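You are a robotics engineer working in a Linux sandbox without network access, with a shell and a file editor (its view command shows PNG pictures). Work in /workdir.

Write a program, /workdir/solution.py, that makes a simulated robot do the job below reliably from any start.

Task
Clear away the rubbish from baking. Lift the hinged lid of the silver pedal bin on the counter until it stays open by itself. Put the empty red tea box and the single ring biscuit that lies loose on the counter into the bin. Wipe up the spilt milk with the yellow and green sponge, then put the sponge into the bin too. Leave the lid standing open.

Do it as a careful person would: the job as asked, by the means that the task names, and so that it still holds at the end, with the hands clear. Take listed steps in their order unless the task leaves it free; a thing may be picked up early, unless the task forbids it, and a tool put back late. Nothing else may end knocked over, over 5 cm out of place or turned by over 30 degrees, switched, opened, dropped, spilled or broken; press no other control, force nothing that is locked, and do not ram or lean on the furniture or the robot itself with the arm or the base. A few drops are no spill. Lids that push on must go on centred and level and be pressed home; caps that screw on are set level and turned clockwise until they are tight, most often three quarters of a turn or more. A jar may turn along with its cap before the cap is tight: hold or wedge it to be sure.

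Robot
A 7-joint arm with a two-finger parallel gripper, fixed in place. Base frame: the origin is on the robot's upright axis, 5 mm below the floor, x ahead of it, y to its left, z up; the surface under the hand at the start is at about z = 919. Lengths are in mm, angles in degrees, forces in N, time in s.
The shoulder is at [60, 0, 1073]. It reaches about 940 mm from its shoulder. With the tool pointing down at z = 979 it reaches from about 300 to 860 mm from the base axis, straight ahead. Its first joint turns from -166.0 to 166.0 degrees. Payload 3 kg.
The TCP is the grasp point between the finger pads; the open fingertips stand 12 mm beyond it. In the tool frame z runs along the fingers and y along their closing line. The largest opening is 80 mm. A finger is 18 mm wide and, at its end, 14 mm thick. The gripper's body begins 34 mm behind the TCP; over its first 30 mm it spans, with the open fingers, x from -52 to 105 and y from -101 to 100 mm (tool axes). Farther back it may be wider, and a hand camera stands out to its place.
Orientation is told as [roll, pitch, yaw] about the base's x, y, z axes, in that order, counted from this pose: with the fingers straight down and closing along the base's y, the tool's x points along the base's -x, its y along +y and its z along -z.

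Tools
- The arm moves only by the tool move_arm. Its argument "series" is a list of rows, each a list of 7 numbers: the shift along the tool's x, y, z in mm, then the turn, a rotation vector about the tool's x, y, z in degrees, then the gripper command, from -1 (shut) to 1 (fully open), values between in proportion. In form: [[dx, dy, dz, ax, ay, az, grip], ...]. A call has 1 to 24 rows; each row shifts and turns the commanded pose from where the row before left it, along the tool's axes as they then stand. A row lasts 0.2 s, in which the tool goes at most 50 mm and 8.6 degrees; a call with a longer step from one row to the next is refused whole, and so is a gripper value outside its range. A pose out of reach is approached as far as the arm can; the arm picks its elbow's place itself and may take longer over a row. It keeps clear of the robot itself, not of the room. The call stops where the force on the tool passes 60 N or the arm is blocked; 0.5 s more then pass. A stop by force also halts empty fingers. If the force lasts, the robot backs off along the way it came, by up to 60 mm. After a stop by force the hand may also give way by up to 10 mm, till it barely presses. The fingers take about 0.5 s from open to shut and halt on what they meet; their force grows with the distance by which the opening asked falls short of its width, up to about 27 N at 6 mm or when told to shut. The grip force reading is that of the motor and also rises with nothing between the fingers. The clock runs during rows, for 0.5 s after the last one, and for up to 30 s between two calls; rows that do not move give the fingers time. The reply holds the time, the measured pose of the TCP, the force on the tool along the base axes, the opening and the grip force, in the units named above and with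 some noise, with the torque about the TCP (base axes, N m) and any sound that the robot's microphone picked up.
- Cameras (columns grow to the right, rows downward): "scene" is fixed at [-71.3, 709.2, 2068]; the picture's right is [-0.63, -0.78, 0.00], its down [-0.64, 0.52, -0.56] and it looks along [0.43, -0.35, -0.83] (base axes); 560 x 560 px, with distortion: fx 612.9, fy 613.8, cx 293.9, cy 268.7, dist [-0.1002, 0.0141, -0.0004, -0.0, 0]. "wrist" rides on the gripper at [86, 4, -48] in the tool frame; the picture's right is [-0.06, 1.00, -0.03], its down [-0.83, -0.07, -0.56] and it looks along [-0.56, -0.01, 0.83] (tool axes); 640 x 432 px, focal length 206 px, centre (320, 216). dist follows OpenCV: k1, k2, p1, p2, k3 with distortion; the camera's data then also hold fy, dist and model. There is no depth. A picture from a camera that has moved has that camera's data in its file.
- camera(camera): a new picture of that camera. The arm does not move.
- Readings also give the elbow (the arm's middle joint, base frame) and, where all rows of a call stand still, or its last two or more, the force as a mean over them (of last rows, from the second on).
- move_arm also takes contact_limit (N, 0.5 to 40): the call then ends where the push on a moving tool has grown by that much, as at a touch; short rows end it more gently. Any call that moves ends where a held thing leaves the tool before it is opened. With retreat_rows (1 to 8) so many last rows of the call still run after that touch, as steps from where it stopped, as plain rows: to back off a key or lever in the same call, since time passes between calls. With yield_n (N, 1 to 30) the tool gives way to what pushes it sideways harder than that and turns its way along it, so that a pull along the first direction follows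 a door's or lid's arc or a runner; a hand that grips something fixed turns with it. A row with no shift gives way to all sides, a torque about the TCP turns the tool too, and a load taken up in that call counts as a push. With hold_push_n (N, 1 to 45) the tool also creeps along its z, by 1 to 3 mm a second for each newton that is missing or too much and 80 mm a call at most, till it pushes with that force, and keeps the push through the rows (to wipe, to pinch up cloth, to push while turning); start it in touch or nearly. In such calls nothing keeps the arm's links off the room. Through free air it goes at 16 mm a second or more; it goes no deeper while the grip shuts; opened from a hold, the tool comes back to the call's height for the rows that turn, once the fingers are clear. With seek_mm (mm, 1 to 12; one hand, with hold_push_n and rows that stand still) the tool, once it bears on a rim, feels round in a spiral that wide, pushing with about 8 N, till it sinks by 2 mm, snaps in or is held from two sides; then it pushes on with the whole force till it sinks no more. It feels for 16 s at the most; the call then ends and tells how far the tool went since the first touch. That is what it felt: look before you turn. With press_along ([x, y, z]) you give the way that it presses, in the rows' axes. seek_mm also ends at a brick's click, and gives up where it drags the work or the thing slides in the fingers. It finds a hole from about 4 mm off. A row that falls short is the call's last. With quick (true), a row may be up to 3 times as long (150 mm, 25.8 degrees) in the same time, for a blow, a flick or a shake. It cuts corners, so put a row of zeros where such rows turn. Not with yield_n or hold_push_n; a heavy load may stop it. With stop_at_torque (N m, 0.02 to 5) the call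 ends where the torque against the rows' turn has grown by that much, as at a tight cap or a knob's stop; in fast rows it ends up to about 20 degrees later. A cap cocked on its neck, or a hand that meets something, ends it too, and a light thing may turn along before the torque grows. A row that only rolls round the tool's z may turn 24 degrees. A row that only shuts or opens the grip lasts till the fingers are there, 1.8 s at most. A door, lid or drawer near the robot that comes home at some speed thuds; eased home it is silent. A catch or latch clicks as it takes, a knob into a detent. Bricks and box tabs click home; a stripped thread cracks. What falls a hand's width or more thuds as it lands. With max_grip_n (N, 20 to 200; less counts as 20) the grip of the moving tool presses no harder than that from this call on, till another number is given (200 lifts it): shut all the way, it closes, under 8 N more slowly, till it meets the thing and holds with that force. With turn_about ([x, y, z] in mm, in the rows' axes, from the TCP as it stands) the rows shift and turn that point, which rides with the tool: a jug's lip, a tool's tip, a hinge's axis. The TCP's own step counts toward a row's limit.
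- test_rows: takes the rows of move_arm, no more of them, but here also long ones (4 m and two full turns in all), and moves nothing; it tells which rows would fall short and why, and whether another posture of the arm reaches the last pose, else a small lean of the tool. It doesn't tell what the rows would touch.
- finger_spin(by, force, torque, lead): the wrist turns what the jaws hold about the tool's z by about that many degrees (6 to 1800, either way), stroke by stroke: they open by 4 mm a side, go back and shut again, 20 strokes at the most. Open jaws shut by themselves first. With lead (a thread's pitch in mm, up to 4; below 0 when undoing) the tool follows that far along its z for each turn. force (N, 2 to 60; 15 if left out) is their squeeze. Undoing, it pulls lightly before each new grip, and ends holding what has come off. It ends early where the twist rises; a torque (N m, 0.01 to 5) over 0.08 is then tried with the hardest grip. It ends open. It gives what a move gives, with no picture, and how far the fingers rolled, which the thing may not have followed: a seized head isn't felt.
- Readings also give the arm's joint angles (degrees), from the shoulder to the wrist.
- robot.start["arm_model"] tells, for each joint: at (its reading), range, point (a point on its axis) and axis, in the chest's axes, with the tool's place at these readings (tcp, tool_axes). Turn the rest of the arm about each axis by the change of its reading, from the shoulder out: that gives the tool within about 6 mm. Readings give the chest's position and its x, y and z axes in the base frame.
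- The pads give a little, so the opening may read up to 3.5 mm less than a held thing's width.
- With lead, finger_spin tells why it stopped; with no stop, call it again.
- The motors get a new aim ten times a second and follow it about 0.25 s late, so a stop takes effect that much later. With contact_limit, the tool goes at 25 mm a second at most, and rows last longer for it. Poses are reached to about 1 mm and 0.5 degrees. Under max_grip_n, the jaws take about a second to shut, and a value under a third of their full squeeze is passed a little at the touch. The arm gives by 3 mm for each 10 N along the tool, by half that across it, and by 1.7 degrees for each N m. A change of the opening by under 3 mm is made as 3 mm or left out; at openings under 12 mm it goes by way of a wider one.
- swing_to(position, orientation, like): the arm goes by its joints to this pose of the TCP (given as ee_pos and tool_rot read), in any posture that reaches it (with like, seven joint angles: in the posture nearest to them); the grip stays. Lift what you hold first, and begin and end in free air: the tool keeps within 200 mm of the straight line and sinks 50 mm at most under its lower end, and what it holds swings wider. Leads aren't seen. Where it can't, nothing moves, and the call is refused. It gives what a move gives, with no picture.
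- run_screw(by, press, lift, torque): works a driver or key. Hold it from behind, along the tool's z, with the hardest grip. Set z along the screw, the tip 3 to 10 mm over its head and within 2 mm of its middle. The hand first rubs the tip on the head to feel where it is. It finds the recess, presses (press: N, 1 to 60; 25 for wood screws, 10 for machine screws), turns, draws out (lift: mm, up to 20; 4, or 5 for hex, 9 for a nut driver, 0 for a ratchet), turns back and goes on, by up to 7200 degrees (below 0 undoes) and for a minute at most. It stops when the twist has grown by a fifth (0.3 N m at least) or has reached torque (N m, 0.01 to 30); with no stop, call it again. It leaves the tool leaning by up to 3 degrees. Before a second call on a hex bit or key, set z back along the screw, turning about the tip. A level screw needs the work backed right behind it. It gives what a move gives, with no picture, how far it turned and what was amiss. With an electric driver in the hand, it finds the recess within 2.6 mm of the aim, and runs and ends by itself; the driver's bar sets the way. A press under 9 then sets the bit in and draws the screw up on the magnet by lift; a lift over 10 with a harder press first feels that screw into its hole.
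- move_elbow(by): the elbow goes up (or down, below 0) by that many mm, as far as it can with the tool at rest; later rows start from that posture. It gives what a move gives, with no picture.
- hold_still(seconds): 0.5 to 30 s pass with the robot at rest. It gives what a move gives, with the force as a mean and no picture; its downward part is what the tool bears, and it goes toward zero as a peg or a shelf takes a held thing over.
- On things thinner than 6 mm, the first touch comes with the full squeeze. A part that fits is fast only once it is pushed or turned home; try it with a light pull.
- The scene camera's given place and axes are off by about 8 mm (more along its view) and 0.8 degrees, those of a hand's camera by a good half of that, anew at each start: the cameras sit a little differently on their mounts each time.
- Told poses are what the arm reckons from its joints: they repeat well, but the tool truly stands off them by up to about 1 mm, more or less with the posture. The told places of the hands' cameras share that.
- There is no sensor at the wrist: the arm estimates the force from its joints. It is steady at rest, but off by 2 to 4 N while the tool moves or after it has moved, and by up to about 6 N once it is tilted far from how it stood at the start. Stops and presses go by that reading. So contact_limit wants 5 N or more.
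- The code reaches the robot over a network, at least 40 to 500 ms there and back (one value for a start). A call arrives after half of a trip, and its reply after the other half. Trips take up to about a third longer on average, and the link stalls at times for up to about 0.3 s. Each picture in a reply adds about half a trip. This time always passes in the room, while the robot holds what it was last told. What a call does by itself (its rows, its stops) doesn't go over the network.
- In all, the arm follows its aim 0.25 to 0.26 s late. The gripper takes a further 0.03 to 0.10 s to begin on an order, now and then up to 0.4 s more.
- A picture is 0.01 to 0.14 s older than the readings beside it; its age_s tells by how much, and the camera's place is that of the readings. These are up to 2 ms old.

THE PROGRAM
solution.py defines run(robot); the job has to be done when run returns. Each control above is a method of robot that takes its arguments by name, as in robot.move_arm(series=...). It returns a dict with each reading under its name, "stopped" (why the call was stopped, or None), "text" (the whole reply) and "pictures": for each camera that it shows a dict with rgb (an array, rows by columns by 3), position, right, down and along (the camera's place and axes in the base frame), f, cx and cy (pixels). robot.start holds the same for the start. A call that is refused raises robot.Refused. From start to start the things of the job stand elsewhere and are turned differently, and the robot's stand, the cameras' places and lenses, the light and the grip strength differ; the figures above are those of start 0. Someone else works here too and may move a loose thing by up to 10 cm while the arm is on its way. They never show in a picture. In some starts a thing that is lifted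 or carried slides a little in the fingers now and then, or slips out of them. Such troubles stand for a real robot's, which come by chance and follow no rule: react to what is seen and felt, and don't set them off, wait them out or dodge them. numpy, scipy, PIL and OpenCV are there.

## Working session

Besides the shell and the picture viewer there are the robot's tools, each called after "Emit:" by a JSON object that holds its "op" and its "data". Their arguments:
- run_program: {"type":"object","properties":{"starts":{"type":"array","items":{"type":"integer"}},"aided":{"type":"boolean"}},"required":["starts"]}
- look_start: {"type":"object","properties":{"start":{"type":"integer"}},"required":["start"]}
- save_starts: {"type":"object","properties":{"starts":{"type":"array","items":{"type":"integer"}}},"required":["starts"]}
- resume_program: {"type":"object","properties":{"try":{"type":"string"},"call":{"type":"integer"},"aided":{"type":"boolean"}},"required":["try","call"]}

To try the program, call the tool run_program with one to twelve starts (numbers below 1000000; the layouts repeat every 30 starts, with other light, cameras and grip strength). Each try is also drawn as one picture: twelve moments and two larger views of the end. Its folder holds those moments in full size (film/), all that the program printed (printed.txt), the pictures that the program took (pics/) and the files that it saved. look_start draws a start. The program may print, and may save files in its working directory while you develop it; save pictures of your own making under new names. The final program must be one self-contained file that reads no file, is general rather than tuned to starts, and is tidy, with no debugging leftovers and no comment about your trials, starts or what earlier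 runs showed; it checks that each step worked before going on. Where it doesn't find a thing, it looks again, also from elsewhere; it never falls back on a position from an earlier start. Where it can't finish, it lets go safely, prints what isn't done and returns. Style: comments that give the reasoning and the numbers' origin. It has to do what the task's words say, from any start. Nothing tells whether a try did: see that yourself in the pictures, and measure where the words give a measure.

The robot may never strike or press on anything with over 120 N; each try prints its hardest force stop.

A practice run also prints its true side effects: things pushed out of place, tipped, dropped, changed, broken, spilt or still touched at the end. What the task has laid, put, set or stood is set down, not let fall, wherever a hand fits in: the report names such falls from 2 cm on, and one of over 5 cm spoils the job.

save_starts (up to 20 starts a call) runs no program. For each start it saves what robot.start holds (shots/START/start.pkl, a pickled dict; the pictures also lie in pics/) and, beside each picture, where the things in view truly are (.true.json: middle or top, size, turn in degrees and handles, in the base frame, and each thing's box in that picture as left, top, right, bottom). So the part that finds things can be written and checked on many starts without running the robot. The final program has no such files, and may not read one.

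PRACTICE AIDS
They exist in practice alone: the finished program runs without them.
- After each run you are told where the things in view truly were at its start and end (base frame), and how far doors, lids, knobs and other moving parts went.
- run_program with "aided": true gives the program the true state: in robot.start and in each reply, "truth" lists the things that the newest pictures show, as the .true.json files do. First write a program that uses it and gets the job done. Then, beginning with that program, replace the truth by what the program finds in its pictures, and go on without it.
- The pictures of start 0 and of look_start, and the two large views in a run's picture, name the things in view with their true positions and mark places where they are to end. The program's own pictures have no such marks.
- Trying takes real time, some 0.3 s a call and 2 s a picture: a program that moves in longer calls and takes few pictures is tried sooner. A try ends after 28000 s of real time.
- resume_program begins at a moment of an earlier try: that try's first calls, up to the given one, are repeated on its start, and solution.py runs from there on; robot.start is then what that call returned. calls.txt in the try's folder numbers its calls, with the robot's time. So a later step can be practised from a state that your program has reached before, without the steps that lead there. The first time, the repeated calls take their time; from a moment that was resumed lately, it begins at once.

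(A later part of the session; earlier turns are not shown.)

View /workdir/view/m.png

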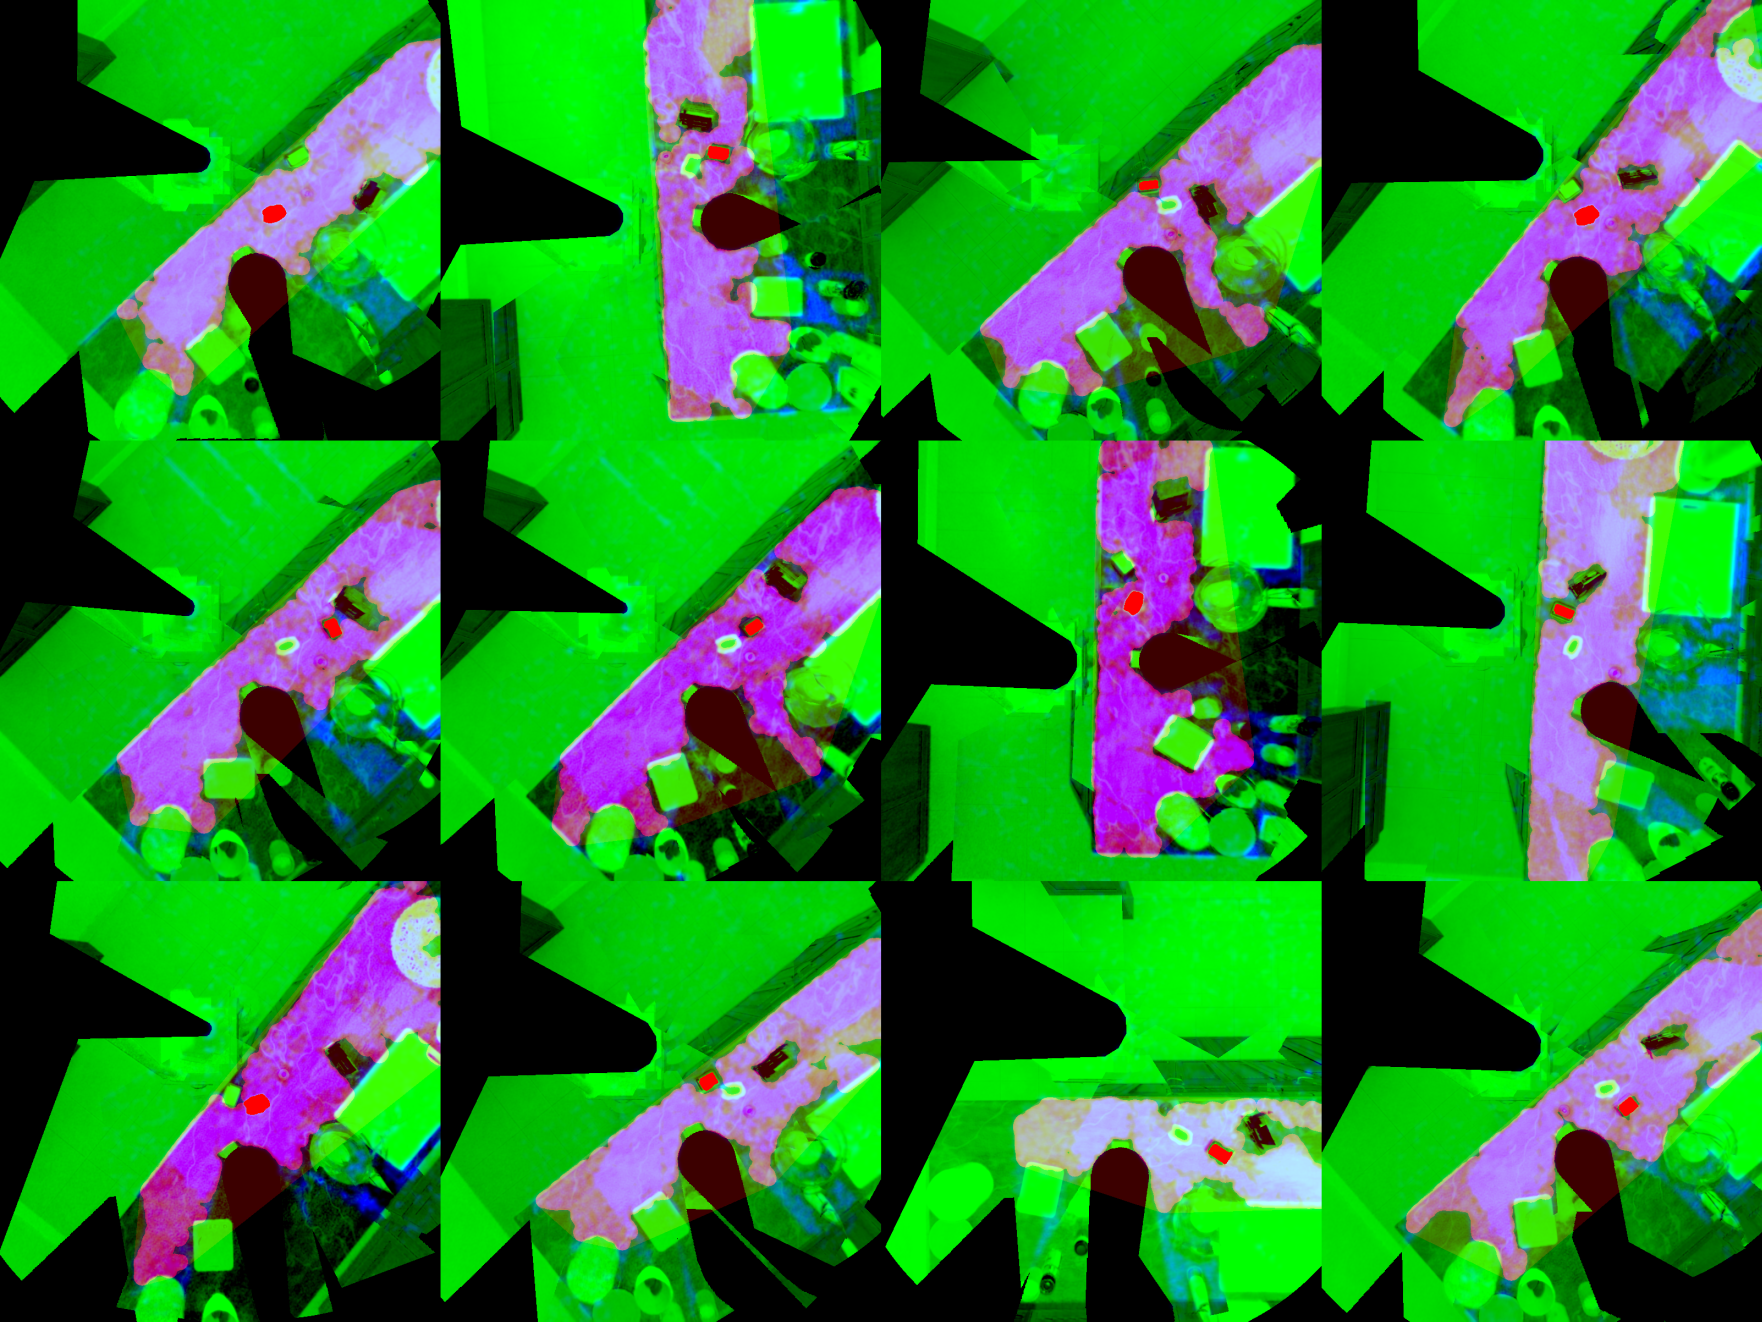

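```bash
cd /workdir && ls -la . src dev runs | head -100
```

```text
.:
total 52
drwxr-xr-x  9 agent agent  4096 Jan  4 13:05 .
drwxr-xr-x 22 root  root   4096 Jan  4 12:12 ..
drwxr-xr-x  2 agent agent  4096 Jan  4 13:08 dev
drwxr-xr-x  2 agent agent  4096 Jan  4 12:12 pics
drwxr-xr-x 21 agent agent  4096 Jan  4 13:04 runs
drwxr-xr-x 42 agent agent  4096 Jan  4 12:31 shots
-rw-r--r--  1 agent agent 12062 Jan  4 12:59 solution.py
drwxr-xr-x  2 agent agent  4096 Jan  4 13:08 src
drwxr-xr-x  3 agent agent  4096 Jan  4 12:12 start0
drwxr-xr-x  2 agent agent  4096 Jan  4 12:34 view

dev:
total 92
drwxr-xr-x 2 agent agent  4096 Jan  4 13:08 .
drwxr-xr-x 9 agent agent  4096 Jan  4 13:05 ..
-rw-r--r-- 1 agent agent  2365 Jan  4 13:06 cal.pkl
-rw-r--r-- 1 agent agent 41255 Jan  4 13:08 cur.py
-rw-r--r-- 1 agent agent  2277 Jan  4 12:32 lib0.py
-rw-r--r-- 1 agent agent   774 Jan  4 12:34 mont.py
-rw-r--r-- 1 agent agent   964 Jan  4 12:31 show.py
-rw-r--r-- 1 agent agent   682 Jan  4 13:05 t1.py
-rw-r--r-- 1 agent agent  1762 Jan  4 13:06 t2.py
-rw-r--r-- 1 agent agent  1199 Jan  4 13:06 t3.py
-rw-r--r-- 1 agent agent  1290 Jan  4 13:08 t4.py
-rw-r--r-- 1 agent agent  1262 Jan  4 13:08 t5.py
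-rw-r--r-- 1 agent agent  1073 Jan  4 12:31 tab.py

runs:
total 84
drwxr-xr-x 21 agent agent 4096 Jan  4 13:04 .
drwxr-xr-x  9 agent agent 4096 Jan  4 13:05 ..
drwxr-xr-x  4 agent agent 4096 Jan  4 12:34 003_start0
drwxr-xr-x  4 agent agent 4096 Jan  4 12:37 004_start0
drwxr-xr-x  4 agent agent 4096 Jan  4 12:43 005_start0
drwxr-xr-x  4 agent agent 4096 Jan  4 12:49 006_start0
drwxr-xr-x  4 agent agent 4096 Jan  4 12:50 007_start0
drwxr-xr-x  3 agent agent 4096 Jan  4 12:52 008_start0
drwxr-xr-x  4 agent agent 4096 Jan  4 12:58 009_start0
drwxr-xr-x  4 agent agent 4096 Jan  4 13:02 010_start0
drwxr-xr-x  4 agent agent 4096 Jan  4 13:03 010_start1
drwxr-xr-x  4 agent agent 4096 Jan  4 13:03 010_start10
drwxr-xr-x  4 agent agent 4096 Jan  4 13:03 010_start11
drwxr-xr-x  4 agent agent 4096 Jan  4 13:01 010_start2
drwxr-xr-x  4 agent agent 4096 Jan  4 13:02 010_start3
drwxr-xr-x  4 agent agent 4096 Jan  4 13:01 010_start4
drwxr-xr-x  4 agent agent 4096 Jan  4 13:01 010_start5
drwxr-xr-x  4 agent agent 4096 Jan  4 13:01 010_start6
drwxr-xr-x  4 agent agent 4096 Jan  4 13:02 010_start7
drwxr-xr-x  4 agent agent 4096 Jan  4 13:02 010_start8
drwxr-xr-x  4 agent agent 4096 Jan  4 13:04 010_start9

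src:
total 64
drwxr-xr-x 2 agent agent  4096 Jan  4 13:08 .
drwxr-xr-x 9 agent agent  4096 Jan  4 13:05 ..
-rw-r--r-- 1 agent agent  2288 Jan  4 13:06 10_base.py
-rw-r--r-- 1 agent agent   263 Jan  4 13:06 15_debug.py
-rw-r--r-- 1 agent agent  9471 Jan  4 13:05 20_arm.py
-rw-r--r-- 1 agent agent 10033 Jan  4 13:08 30_view.py
-rw-r--r-- 1 agent agent  5246 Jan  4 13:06 40_bin.py
-rw-r--r-- 1 agent agent 13954 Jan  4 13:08 45_things.py
```

```bash
cd /workdir && cat src/10_base.py src/15_debug.py src/20_arm.py
```

```text
import itertools

import cv2
import numpy as np
from scipy import ndimage
from scipy.optimize import least_squares
from scipy.spatial.transform import Rotation

UP = np.array([0.0, 0.0, 1.0])
FLAT = np.array([1.0, 1.0, 0.0])
DOWN = np.diag([-1.0, 1.0, -1.0])   # the tool's axes at orientation [0, 0, 0]

# The robot, from its description.
NOMINAL_COUNTER = 919.0   # only a first guess: the height is measured
OPEN = 80.0               # widest opening
TIP = 12.0                # fingertips beyond the TCP

# The bin, measured in pictures; heights are above the counter.
BIN_RADIUS = 123.5        # over the dark ring at the rim, and the lid
BIN_WALL = 120.0
BIN_INSIDE = 115.0
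BIN_RIM = 347.0
BIN_FLOOR = 24.0
HINGE = (126.0, 349.0)    # behind the middle, height
LID_TOP = 380.0
TAB = (124.0, 145.0, 37.0, 353.0)     # from, to (before the middle), half width, top
PEDAL = (127.0, 175.0, 47.0, 44.0)


class Trouble(Exception):
    """A step did not work; the message tells what was seen or felt."""


# ----------------------------------------------------------------- geometry

def unit(v):
    v = np.asarray(v, float)
    return v / np.maximum(np.linalg.norm(v, axis=-1, keepdims=True), 1e-9)


def dot(a, b):
    return np.sum(a * b, axis=-1)


def flat_distance(a, b):
    return np.linalg.norm(np.asarray(a)[..., :2] - np.asarray(b)[..., :2], axis=-1)


def heading(degrees):
    a = np.radians(degrees)
    return np.stack([np.cos(a), np.sin(a), np.zeros_like(a)], axis=-1)


def bearing(v):
    return np.degrees(np.arctan2(v[..., 1], v[..., 0]))


def turn(axis, degrees):
    return Rotation.from_rotvec(unit(axis) * degrees, degrees=True).as_matrix()


def turn_between(a, b):
    """Rotation vector, in degrees about the axes of a, that takes a to b."""
    return Rotation.from_matrix(np.swapaxes(a, -1, -2) @ b).as_rotvec(degrees=True)


def angle_about(axis, a, b):
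    return np.degrees(np.arctan2(dot(axis, np.cross(a, b)), dot(a, b)))


def attitude(yaw, lean=0.0, toward=None):
    """Tool axes: fingers down at this yaw, their tips then swung toward a bearing."""
    toward = yaw if toward is None else toward
    return turn(heading(toward - 90.0), lean) @ turn(UP, yaw) @ DOWN


def lattice(*axes):
    return np.array(list(itertools.product(*axes)), float)


def DEBUG(*a):
    print('  #', *[np.round(x, 2).tolist() if isinstance(x, (np.ndarray, float, np.floating)) and np.asarray(x).dtype != np.float32 else (np.round(np.asarray(x, float), 2).tolist() if isinstance(x, (np.ndarray, np.floating)) else x) for x in a])


# ------------------------------------------------------------------ the arm

class Body:
    """Reach and shape of the arm with its elbow on top, for many poses at once.

    The controller keeps the arm off itself but not off the room, so every way
    is first tried on this model.
    """

    def __init__(self, start):
        model = start["arm_model"]
        point, axis = np.array(model["point"]), np.array(model["axis"])
        self.shoulder = point[1] + start["chest position"]
        upper, fore = point[3] - point[1], point[4] - point[3]
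        self.upper, self.fore = np.linalg.norm(upper), np.linalg.norm(fore)
        # Both links are cranked: they stand at an angle to their own axes.
        self.upper_crank = angle_about(axis[3], axis[2], upper)
        self.fore_crank = angle_about(axis[3], fore, axis[4])
        hand = np.array(model["tcp"]) - point[5]
        self.hand_length = hand @ axis[6]
        self.hand_offset = np.linalg.norm(hand - self.hand_length * axis[6])
        self.range = np.array(model["range"])
        picture = start["pictures"]["wrist"]
        tcp, axes = pose_of(start)
        self.camera = axes.T @ (picture["position"] - tcp)
        # Balls (x, y, z, radius) in the tool frame: the palm, the flange with
        # its plug, the box on the palm's back, the camera and its stalk.
        self.hand = np.vstack([
            lattice([-8, 8], np.linspace(-89, 89, 9), [-46], [13]),
            lattice([-12, 12], np.linspace(-86, 86, 7), [-68, -90], [18]),
            lattice([0], [0], [-125, -165, -205, -245], [47]),
            [[0, -62, -122, 27], [-36, 0, -70, 24], [55, 0, -85, 18],
             [*(self.camera + [5, 0, -8]), 17]]])

    def _links(self, azimuth, lift, bend):
        """Elbow, wrist and forearm axis for angles of joints 1, 2 and 4."""
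        def along(angle):
            angle = np.radians(angle)[:, None]
            return heading(azimuth) * np.sin(angle) + UP * np.cos(angle)
        elbow = self.shoulder + self.upper * along(lift + self.upper_crank)
        wrist = elbow + self.fore * along(lift + bend - self.fore_crank)
        return elbow, wrist, along(lift + bend)

    def solve(self, places, axes):
        """Joint angles for tool poses, and the reserve (mm or degrees) to their limits."""
        pointing = axes[:, :, 2]
        flange = places - self.hand_length * pointing - self.shoulder
        forearm = unit(flange * FLAT) + UP * np.maximum(dot(pointing, unit(flange * FLAT)), 0)[:, None]
        # The wrist lies beside the tool's axis, on the side that the forearm
        # comes from; each depends on the other, so they are found in turns.
        for _ in range(10):
            side = unit(forearm - dot(forearm, pointing)[:, None] * pointing)
            wrist = flange - self.hand_offset * side
            span = np.linalg.norm(wrist, axis=1)
            cosine = (span ** 2 - self.upper ** 2 - self.fore ** 2) / (2 * self.upper * self.fore)
            fold = np.arccos(np.clip(cosine, -1, 1))
            rise = np.arctan2(self.fore * np.sin(fold), self.upper + self.fore * np.cos(fold))
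            q1 = bearing(wrist)
            q2 = np.degrees(np.arccos(wrist[:, 2] / span) - rise) - self.upper_crank
            q4 = np.degrees(fold) + self.upper_crank + self.fore_crank
            forearm = unit(0.3 * forearm + self._links(q1, q2, q4)[2])
        pitch_axis = unit(np.cross(forearm, pointing))
        q5 = angle_about(forearm, heading(q1 + 90), pitch_axis)
        q6 = angle_about(pitch_axis, forearm, pointing)
        middle = self.range[6].mean()
        q7 = (angle_about(pointing, pitch_axis, axes[:, :, 1]) - middle + 180) % 360 - 180 + middle
        q = np.stack([q1, q2, 0 * q1, q4, q5, q6, q7], axis=1)
        to_stop = np.minimum(q - self.range[:, 0], self.range[:, 1] - q)
        # Joint 4 is judged by the span instead: close to the base the arm
        # swings its elbow aside, down to a span of 185. A wrist straighter
        # than 12 degrees lets the elbow wander.
        reserve = np.min([np.delete(to_stop, 3, axis=1).min(axis=1) - 8, q6 - 12,
                          self.upper + self.fore - 6 - span, span - 185], axis=0)
        settled = np.abs(dot(pitch_axis, side)) < 0.02
        return q, np.where(settled, reserve, np.minimum(reserve, -1))

    def frames(self, q):
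        """Tool places and axes, elbows, wrists and axes of joints 5 and 6."""
        def spin(v, axis, degrees):
            return Rotation.from_rotvec(axis * degrees[:, None], degrees=True).apply(v)
        elbow, wrist, forearm = self._links(q[:, 0], q[:, 1], q[:, 3])
        pitch_axis = spin(heading(q[:, 0] + 90), forearm, q[:, 4])
        pointing = spin(forearm, pitch_axis, q[:, 5])
        closing = spin(pitch_axis, pointing, q[:, 6])
        places = wrist + self.hand_offset * np.cross(pointing, pitch_axis) + self.hand_length * pointing
        axes = np.stack([np.cross(closing, pointing), closing, pointing], axis=2)
        return places, axes, elbow, wrist, forearm, pitch_axis

    def balls(self, q):
        """Centres and radii of balls that cover elbow, forearm and hand."""
        places, axes, elbow, wrist, forearm, pitch_axis = self.frames(q)
        # (back from the wrist, out along joint 6, radius): the forearm passes
        # the wrist on one side and stands out 130 mm there.
        limb = np.array([[0, 0, 53], [0, 40, 54], [0, 82, 54], [50, 10, 50], [50, 70, 52],
                         [100, 10, 50], [100, 60, 52], [160, 35, 58], [220, 10, 60], [290, 0, 60]], float)
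        on_limb = (wrist[:, None] - limb[:, :1] * forearm[:, None] + limb[:, 1:2] * pitch_axis[:, None])
        on_hand = places[:, None] + np.einsum("nij,mj->nmi", axes, self.hand[:, :3])
        return (np.concatenate([elbow[:, None], on_limb, on_hand], axis=1),
                np.concatenate([[105], limb[:, 2], self.hand[:, 3]]))


def pose_of(reply):
    axes = Rotation.from_euler("xyz", reply["tool_rot"], degrees=True).as_matrix() @ DOWN
    return np.array(reply["ee_pos"], float), axes


def finger_balls(opening):
    """Balls over both fingers in the tool frame; they thicken toward the palm."""
    return np.array([[0, side * (opening / 2 + out), z, radius] for side in (-1, 1)
                     for out, z, radius in ((7, 2, 11), (12, -18, 14))], float)


def straight(start, goals, step, angle=8.0):
    """Poses along straight lines through the goals, at most step mm and angle apart."""
    poses = []
    place, axes = start
    for goal, goal_axes in goals:
        rotation = turn_between(axes, goal_axes)
        count = int(max(np.linalg.norm(goal - place) / step, np.linalg.norm(rotation) / angle)) + 1
        for share in np.arange(1, count + 1) / count:
            part = Rotation.from_rotvec(rotation * share, degrees=True).as_matrix()
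            poses.append((place + (goal - place) * share, axes @ part))
        place, axes = goal, goal_axes
    return poses


def stacked(poses):
    return np.array([p for p, _ in poses], float), np.array([a for _, a in poses])


class Arm:
    """Moves the robot through absolute poses and keeps its latest readings."""

    def __init__(self, robot):
        self.robot = robot
        self.opening = float(robot.start["gripper_width"])
        self._read(robot.start)
        self.aim = self.pose

    def _read(self, reply):
        self.reply = reply
        self.place, self.axes = self.pose = pose_of(reply)
        self.width = reply["gripper_width"]
        self.force = np.array(reply["wrist_force"], float)

    def _send(self, rows, **options):
        grip = float(np.clip(2 * self.opening / OPEN - 1, -1, 1))
        self._read(self.robot.move_arm(series=[[*map(float, row), grip] for row in rows], **options))

    def follow(self, goals, step=40.0, **options):
        """Go through the poses at step mm a row. False if stopped or short of them."""
        poses = straight(self.aim, goals, step)
        for first in range(0, len(poses), 24):
            rows = []
            for place, axes in poses[first:first + 24]:
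                last_place, last_axes = self.aim
                rows.append([*last_axes.T @ (place - last_place), *turn_between(last_axes, axes)])
                self.aim = place, axes
            self._send(rows, **options)
            # Rows count from the commanded pose, which the robot takes back
            # to where the tool is after a stop or a row out of reach.
            if self.reply["stopped"] or "out of reach" in self.reply["text"]:
                self.aim = self.pose
                return False
            if np.linalg.norm(self.place - self.aim[0]) > 8:
                self.aim = self.pose
                return False
        return True

    def move(self, goals, step=40.0, **options):
        if not self.follow(goals, step, **options):
            raise Trouble(f"the arm did not get there ({self.reply['stopped'] or 'out of reach'})")

    def jaws(self, opening, **options):
        self.opening = opening
        self._send([[0] * 6], **options)

    def rest(self):
        """A short pause, after which the readings are those of a still arm."""
        self._send([[0] * 6] * 2)

    def raise_elbow(self, height):
        """Bring the elbow back on top, as the model has it; turning lets it drift aside."""
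        missing = height - self.reply["elbow"][2]
        if missing > 3:
            self._read(self.robot.move_elbow(by=float(missing)))
            self.aim = self.pose
```

```bash
cd /workdir && cat src/30_view.py src/40_bin.py
```

```text
# ------------------------------------------------------------ the hand camera

class Mount:
    """How far the hand camera truly sits from its told place, and the counter's height.

    The counter's grain must fall on the same spots in all views; the shift,
    turn and height that make it so are found by least squares.
    """

    def __init__(self):
        self.shift, self.twist = np.zeros(3), np.zeros(3)
        self.counter = NOMINAL_COUNTER
        self.white = np.ones(3, np.float32)

    def balance(self, views):
        """Take the colour cast from the palest things in sight that are not burnt out."""
        colours = np.vstack([view.rgb[view.open > 0][::7] for view in views])
        colours = colours[colours.max(axis=1) < 250]
        palest = np.median(colours[colours.min(axis=1) >= np.percentile(colours.min(axis=1), 97)], axis=0)
        self.white = palest / palest.mean()

    def calibrate(self, views, centre, half):
        for reach in (30, 10):   # mm by which views may disagree before and after a first fit
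            pairs = self._matches(views, Plan(centre, half, 2.5), int(reach / 2.5))
            if sum(len(pixels) for _, _, pixels, _ in pairs) < 60:
                raise Trouble("too little of the counter's grain is seen to measure its height")

            def misfit(x):
                self.shift, self.twist, self.counter = x[:3], x[3:6], x[6]
                apart = [(a.onto(at_a, x[6]) - b.onto(at_b, x[6]))[:, :2].ravel()
                         for a, b, at_a, at_b in pairs]
                # The told place is good to about 4 mm and half a degree.
                return np.concatenate(apart + [x[:3] / 4, x[3:6] / 0.5])
            misfit(least_squares(misfit, [*self.shift, *self.twist, self.counter], loss="soft_l1",
                                 f_scale=0.7, x_scale=[4, 4, 4, 0.5, 0.5, 0.5, 4]).x)

    def _matches(self, views, plan, reach, half=12):
        maps = [view.grain(plan) for view in views]
        rim = half + reach
        whole = [ndimage.minimum_filter(seen, 2 * rim + 1, mode="constant") for _, seen in maps]
        pairs = []
        for i, j in itertools.combinations(range(len(views)), 2):
            found = []
            for row, col in np.argwhere((whole[i] & whole[j])[::16, ::16]) * 16:
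                patch = maps[i][0][row - half:row + half + 1, col - half:col + half + 1]
                window = maps[j][0][row - rim:row + rim + 1, col - rim:col + rim + 1]
                likeness = cv2.matchTemplate(window, patch, cv2.TM_CCOEFF_NORMED)
                _, best, _, (u, v) = cv2.minMaxLoc(likeness)
                if best < 0.55 or not (0 < u < 2 * reach and 0 < v < 2 * reach):
                    continue
                fine = peak_offset(likeness[v, u - 1:u + 2]), peak_offset(likeness[v - 1:v + 2, u])
                # An edge matches all along itself; grain matches in one place.
                likeness[max(v - 3, 0):v + 4, max(u - 3, 0):u + 4] = 0
                if likeness.max() < 0.75 * best:
                    found.append([col, row, col + u - reach + fine[0], row + v - reach + fine[1]])
            if len(found) >= 5:
                found = np.array(found)
                pairs.append((views[i], views[j], views[i].project(plan.place(found[:, :2], self.counter)),
                              views[j].project(plan.place(found[:, 2:], self.counter))))
        return pairs


def peak_offset(three):
    """Top of the parabola through three samples, from the middle one."""
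    return 0.5 * (three[0] - three[2]) / min(three[0] - 2 * three[1] + three[2], -1e-6)


def blur(image, sigma):
    return cv2.GaussianBlur(np.asarray(image, np.float32), (0, 0), sigma)


def sample(image, pixels):
    """Values of an image at (column, row) places in an array of any shape; 0 outside."""
    flat = np.asarray(pixels, np.float32).reshape(-1, 2)
    table = np.resize(flat, (len(flat) // 256 + 1, 256, 2))
    values = cv2.remap(image, table, None, cv2.INTER_LINEAR)
    return values.reshape(-1, *image.shape[2:])[:len(flat)].reshape(*np.shape(pixels)[:-1], *image.shape[2:])


class Plan:
    """A square grid seen from above: columns run along x, rows along y."""

    def __init__(self, centre, half, cell):
        self.cell = cell
        self.corner = np.asarray(centre, float)[:2] - half
        self.size = int(2 * half / cell) + 1

    def place(self, cells, z):
        xy = self.corner + np.asarray(cells, float) * self.cell
        return np.concatenate([xy, np.full(xy.shape[:-1] + (1,), z)], axis=-1)

    def cells(self, places):
        return (np.asarray(places)[..., :2] - self.corner) / self.cell

    def places(self, z):
        return self.place(np.dstack(np.meshgrid(range(self.size), range(self.size))), z)


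class View:
    """One picture of the hand camera, with the hand itself masked out."""

    def __init__(self, picture, mount, pose, opening):
        self.rgb = picture["rgb"].astype(np.float32)
        self.mount, self.pose = mount, pose
        self.told_place = np.array(picture["position"], float)
        told_axes = np.array([picture["right"], picture["down"], picture["along"]], float).T
        self.told_axes = Rotation.from_matrix(told_axes).as_matrix()
        self.focal, self.middle = picture["f"], np.array([picture["cx"], picture["cy"]])
        self.open = np.ones(self.rgb.shape[:2], np.float32)
        self._cache = {}
        place, axes = pose
        self.hide(place + lattice([-30, 25], [-105, 105], [-33]) @ axes.T)
        self.open[int(self.project(place + axes @ [-30, 0, -33])[1]):] = 0
        for side in (-1, 1):
            finger = np.vstack([lattice([-12, 12], [-3, 17], [TIP + 3]), lattice([-14, 14], [-3, 31], [-45])])
            self.hide(place + (finger + [0, opening / 2, 0]) * [1, side, 1] @ axes.T)

    @property
    def place(self):
        return self.told_place + self.told_axes @ self.mount.shift

    @property
    def axes(self):
        return self.told_axes @ Rotation.from_rotvec(self.mount.twist, degrees=True).as_matrix()

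    def project(self, places):
        seen = (places - self.place) @ self.axes
        return self.middle + self.focal * seen[..., :2] / np.maximum(seen[..., 2:], 1.0)

    def rays(self, pixels):
        xy = (np.asarray(pixels, float) - self.middle) / self.focal
        return np.concatenate([xy, np.ones(xy.shape[:-1] + (1,))], axis=-1) @ self.axes.T

    def onto(self, pixels, z):
        """Where the rays through these pixels meet the level plane at z."""
        rays, place = self.rays(pixels), self.place
        return place + rays * (z - place[2]) / np.minimum(rays[..., 2:], -1e-3)

    def outline(self, places):
        """Mask of the pixels that the convex body with these corners covers."""
        mask = np.zeros(self.open.shape, np.uint8)
        ahead = (places - self.place) @ self.axes[:, 2] > 5
        if ahead.sum() >= 3:
            cv2.fillConvexPoly(mask, cv2.convexHull(self.project(places[ahead]).round().astype(np.int32)), 1)
        return mask > 0

    def hide(self, places):
        self.open[self.outline(places)] = 0

    def colours(self, pixels):
        return sample(self.rgb, pixels) / self.mount.white

    def tint(self, rule):
        """The picture rated from 0 to 1 by a colour rule."""
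        if rule not in self._cache:
            self._cache[rule] = rule(blur(self.rgb, 0.7) / self.mount.white)
        return self._cache[rule]

    def from_above(self, plan, height=0.0):
        """The picture laid on a level plane, and where it shows that plane well."""
        places = plan.places(self.mount.counter + height)
        pixels = self.project(places)
        # Flatter than about 27 degrees, a pixel smears over too long a strip.
        steep = flat_distance(places, self.place) < 2 * (self.place[2] - places[..., 2])
        return self.colours(pixels), (sample(self.open, pixels) > 0.99) & steep

    def grain(self, plan):
        """The counter's fine pattern from above, free of lighting and of strong edges."""
        rgb, seen = self.from_above(plan)
        shade = np.log(rgb.mean(axis=2) + 10)
        fine = blur(shade, 0.8) - blur(shade, 3)
        return fine / np.sqrt(blur(fine ** 2, 3) + 1e-4), seen

    def slopes(self, sigma):
        """Change of log colour along columns and along rows, per blur width."""
        if sigma not in self._cache:
            soft = np.log(blur(self.rgb, sigma) + 15)
            self._cache[sigma] = [cv2.Sobel(soft, -1, dx, 1 - dx) * (sigma + 0.7) / 8 for dx in (1, 0)]
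        return self._cache[sigma]

    def edges(self, places, directions, sigma):
        """For points on a model's edges: how clearly (0 to 1) the picture has an
        edge running that way there, and whether the point is in sight."""
        pixels = self.project(places)
        run = unit(self.project(places + directions) - pixels).astype(np.float32)
        dx, dy = (sample(slope, pixels) for slope in self.slopes(sigma))
        across = np.linalg.norm(dx * run[..., 1:] - dy * run[..., :1], axis=-1)
        along = np.linalg.norm(dx * run[..., :1] + dy * run[..., 1:], axis=-1)
        strength = np.maximum(across - 2 * along, 0)
        seen = sample(self.open, pixels)
        return seen * strength / (strength + 0.15), seen


def climb(score, start, steps, rounds):
    """Search uphill from start; score takes rows of parameters. Steps halve each round."""
    best, steps = np.array(start, float), np.array(steps, float)
    eye = np.eye(len(best))
    ways = [sign * row for row in eye for sign in (-2, -1, 1, 2)]
    ways += [a * eye[i] + b * eye[j] for i, j in itertools.combinations(range(len(best)), 2)
             for a in (-1, 1) for b in (-1, 1)]
    ways = np.array([0 * best] + ways)
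    for _ in range(rounds):
        for _ in range(8):
            values = score(best + ways * steps)
            choice = int(np.argmax(values))
            best = best + ways[choice] * steps
            if choice == 0:
                break
        steps = steps / 2
    return best, values[choice]


# --------------------------------------------------------- finding bin and bowl

class Bin:
    """The pedal bin: foot is the middle of its base, back points from tab to hinge."""

    def __init__(self, foot, facing):
        self.foot, self.facing = foot, facing
        self.back = heading(facing)
        self.hinge = foot + HINGE[0] * self.back + HINGE[1] * UP
        self.lid = 0.0

    def along_lid(self, degrees):
        """Direction from the hinge to the tab with the lid open so far."""
        angle = np.radians(np.asarray(degrees, float))[..., None]
        return -self.back * np.cos(angle) + UP * np.sin(angle)

    def corners(self):
        ring = (BIN_RADIUS + 6) * heading(np.arange(0.0, 360, 15))
        return self.foot + np.vstack([ring + h * UP for h in np.linspace(0, LID_TOP - 10, 6)])


def ring_edges(view, centres, radius, sigma, side=0):
    """Edge clearness round level circles; side 1 keeps the near part, -1 the far part."""
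    out = heading(np.arange(0.0, 360, 7.5))
    places = centres[:, None] + np.reshape(radius, (-1, 1, 1)) * out
    clear, seen = view.edges(places, np.cross(UP, out), sigma)
    keep = side * dot(view.place - places, out) >= 0
    return clear * keep, seen * keep


def plate_edges(view, feet, facings, plate, sigma):
    """Edge clearness along the front and both ends of the tab or the pedal."""
    inner, outer, half, top = plate
    front, across = -heading(facings)[:, None], heading(facings + 90)[:, None]
    spots = np.vstack([lattice([outer], np.linspace(9 - half, half - 9, 8), [0], [1]),
                       lattice(np.linspace(inner, outer - 7, 6), [-half, half], [1], [0])]).T[:, :, None]
    return view.edges(feet[:, None] + top * UP + spots[0] * front + spots[1] * across,
                      spots[2] * front + spots[3] * across, sigma)


def mean_clearness(parts, at_least):
    """Mean over the edge points in sight; fewer than at_least count as missing edges."""
    clear = sum(c.sum(axis=1) for c, _ in parts)
    return clear / np.maximum(sum(s.sum(axis=1) for _, s in parts), at_least)


def bin_score(views, rows, sigma, shut):
    """How well the pictures show a bin at rows of (x, y): its rings and its flanks."""
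    feet = np.c_[rows[:, :2], np.full(len(rows), views[0].mount.counter)]
    # (radius, height, side): the lower edge of the dark ring, the top of the
    # dark base, and either the lid's edge or the mouth.
    rings = [(BIN_RADIUS, BIN_RIM - 10, 1), (BIN_WALL, 22, 1)]
    if shut:
        rings += [(BIN_RADIUS, BIN_RIM + 2, 1), (BIN_RADIUS, BIN_RIM + 9, -1)]
    else:
        rings += [(BIN_INSIDE, BIN_RIM - 1, 0), (BIN_RADIUS, BIN_RIM - 2, -1)]
    parts = []
    for view in views:
        parts += [ring_edges(view, feet + height * UP, radius, sigma, side) for radius, height, side in rings]
        to_camera = (view.place - feet) * FLAT
        graze = np.degrees(np.arccos(np.minimum(BIN_WALL / np.linalg.norm(to_camera, axis=1), 1)))
        for side in (-1, 1):
            flank = feet + BIN_WALL * heading(bearing(to_camera) + side * graze)
            parts.append(view.edges(flank[:, None] + np.linspace(30, 320, 12)[:, None] * UP, UP, sigma))
    return mean_clearness(parts, 40 * len(views))


def best_fit(score, rows, steps, tries=4):
    """Try all rows on blurred edges, then climb from the best few on sharp ones."""
    values = score(rows, 2.5)
    fits = []
    for _ in range(tries):
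        guess = rows[np.argmax(values)]
        values[flat_distance(rows, guess) < 8 * steps[0]] = 0
        fits.append(climb(lambda near: score(near, 1.0), guess, steps, 4))
    return max(fits, key=lambda fit: fit[1])


def find_bin(views, spots, shoulder, shut):
    """The bin, sought at these (x, y), or None."""
    xy, clearness = best_fit(lambda rows, sigma: bin_score(views, rows, sigma, shut), spots, [5, 5])
    foot = np.array([*xy, views[0].mount.counter])
    # Tab and pedal tell which way it faces; from behind they would not be in reach.
    facings = bearing(foot - shoulder) + np.arange(-90, 90, 0.5)
    feet = np.tile(foot, (len(facings), 1))
    values = mean_clearness([plate_edges(view, feet, facings, plate, 1.0) for view in views
                             for plate in ((TAB, PEDAL) if shut else (PEDAL,))], 10 * len(views))
    DEBUG('bin', xy, clearness, values.max())
    if clearness < 0.25:
        return None
    return Bin(foot, facings[np.argmax(ndimage.gaussian_filter1d(values, 1.5))])


def find_bowl(views, spots):
    """Middle and radius of the glass bowl's rim, the one thing in the way that
    has no colour of its own; None if no such ring is seen. It is about 255 mm
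    wide and 100 mm high, with a lip 15 mm broad."""
    counter = views[0].mount.counter

    def score(rows, sigma):
        centres = np.c_[rows[:, :2], counter + 0.78 * rows[:, 2]]
        return mean_clearness([ring_edges(view, centres, rows[:, 2] - inward, sigma)
                               for view in views for inward in (0, 15)], 50 * len(views))
    best, clearness = best_fit(lambda rows, sigma: score(rows, 0.7 * sigma),
                               np.c_[spots, np.full(len(spots), 128)], [5, 5, 3])
    DEBUG('bowl', best, clearness)
    return best if clearness > 0.15 else None
```

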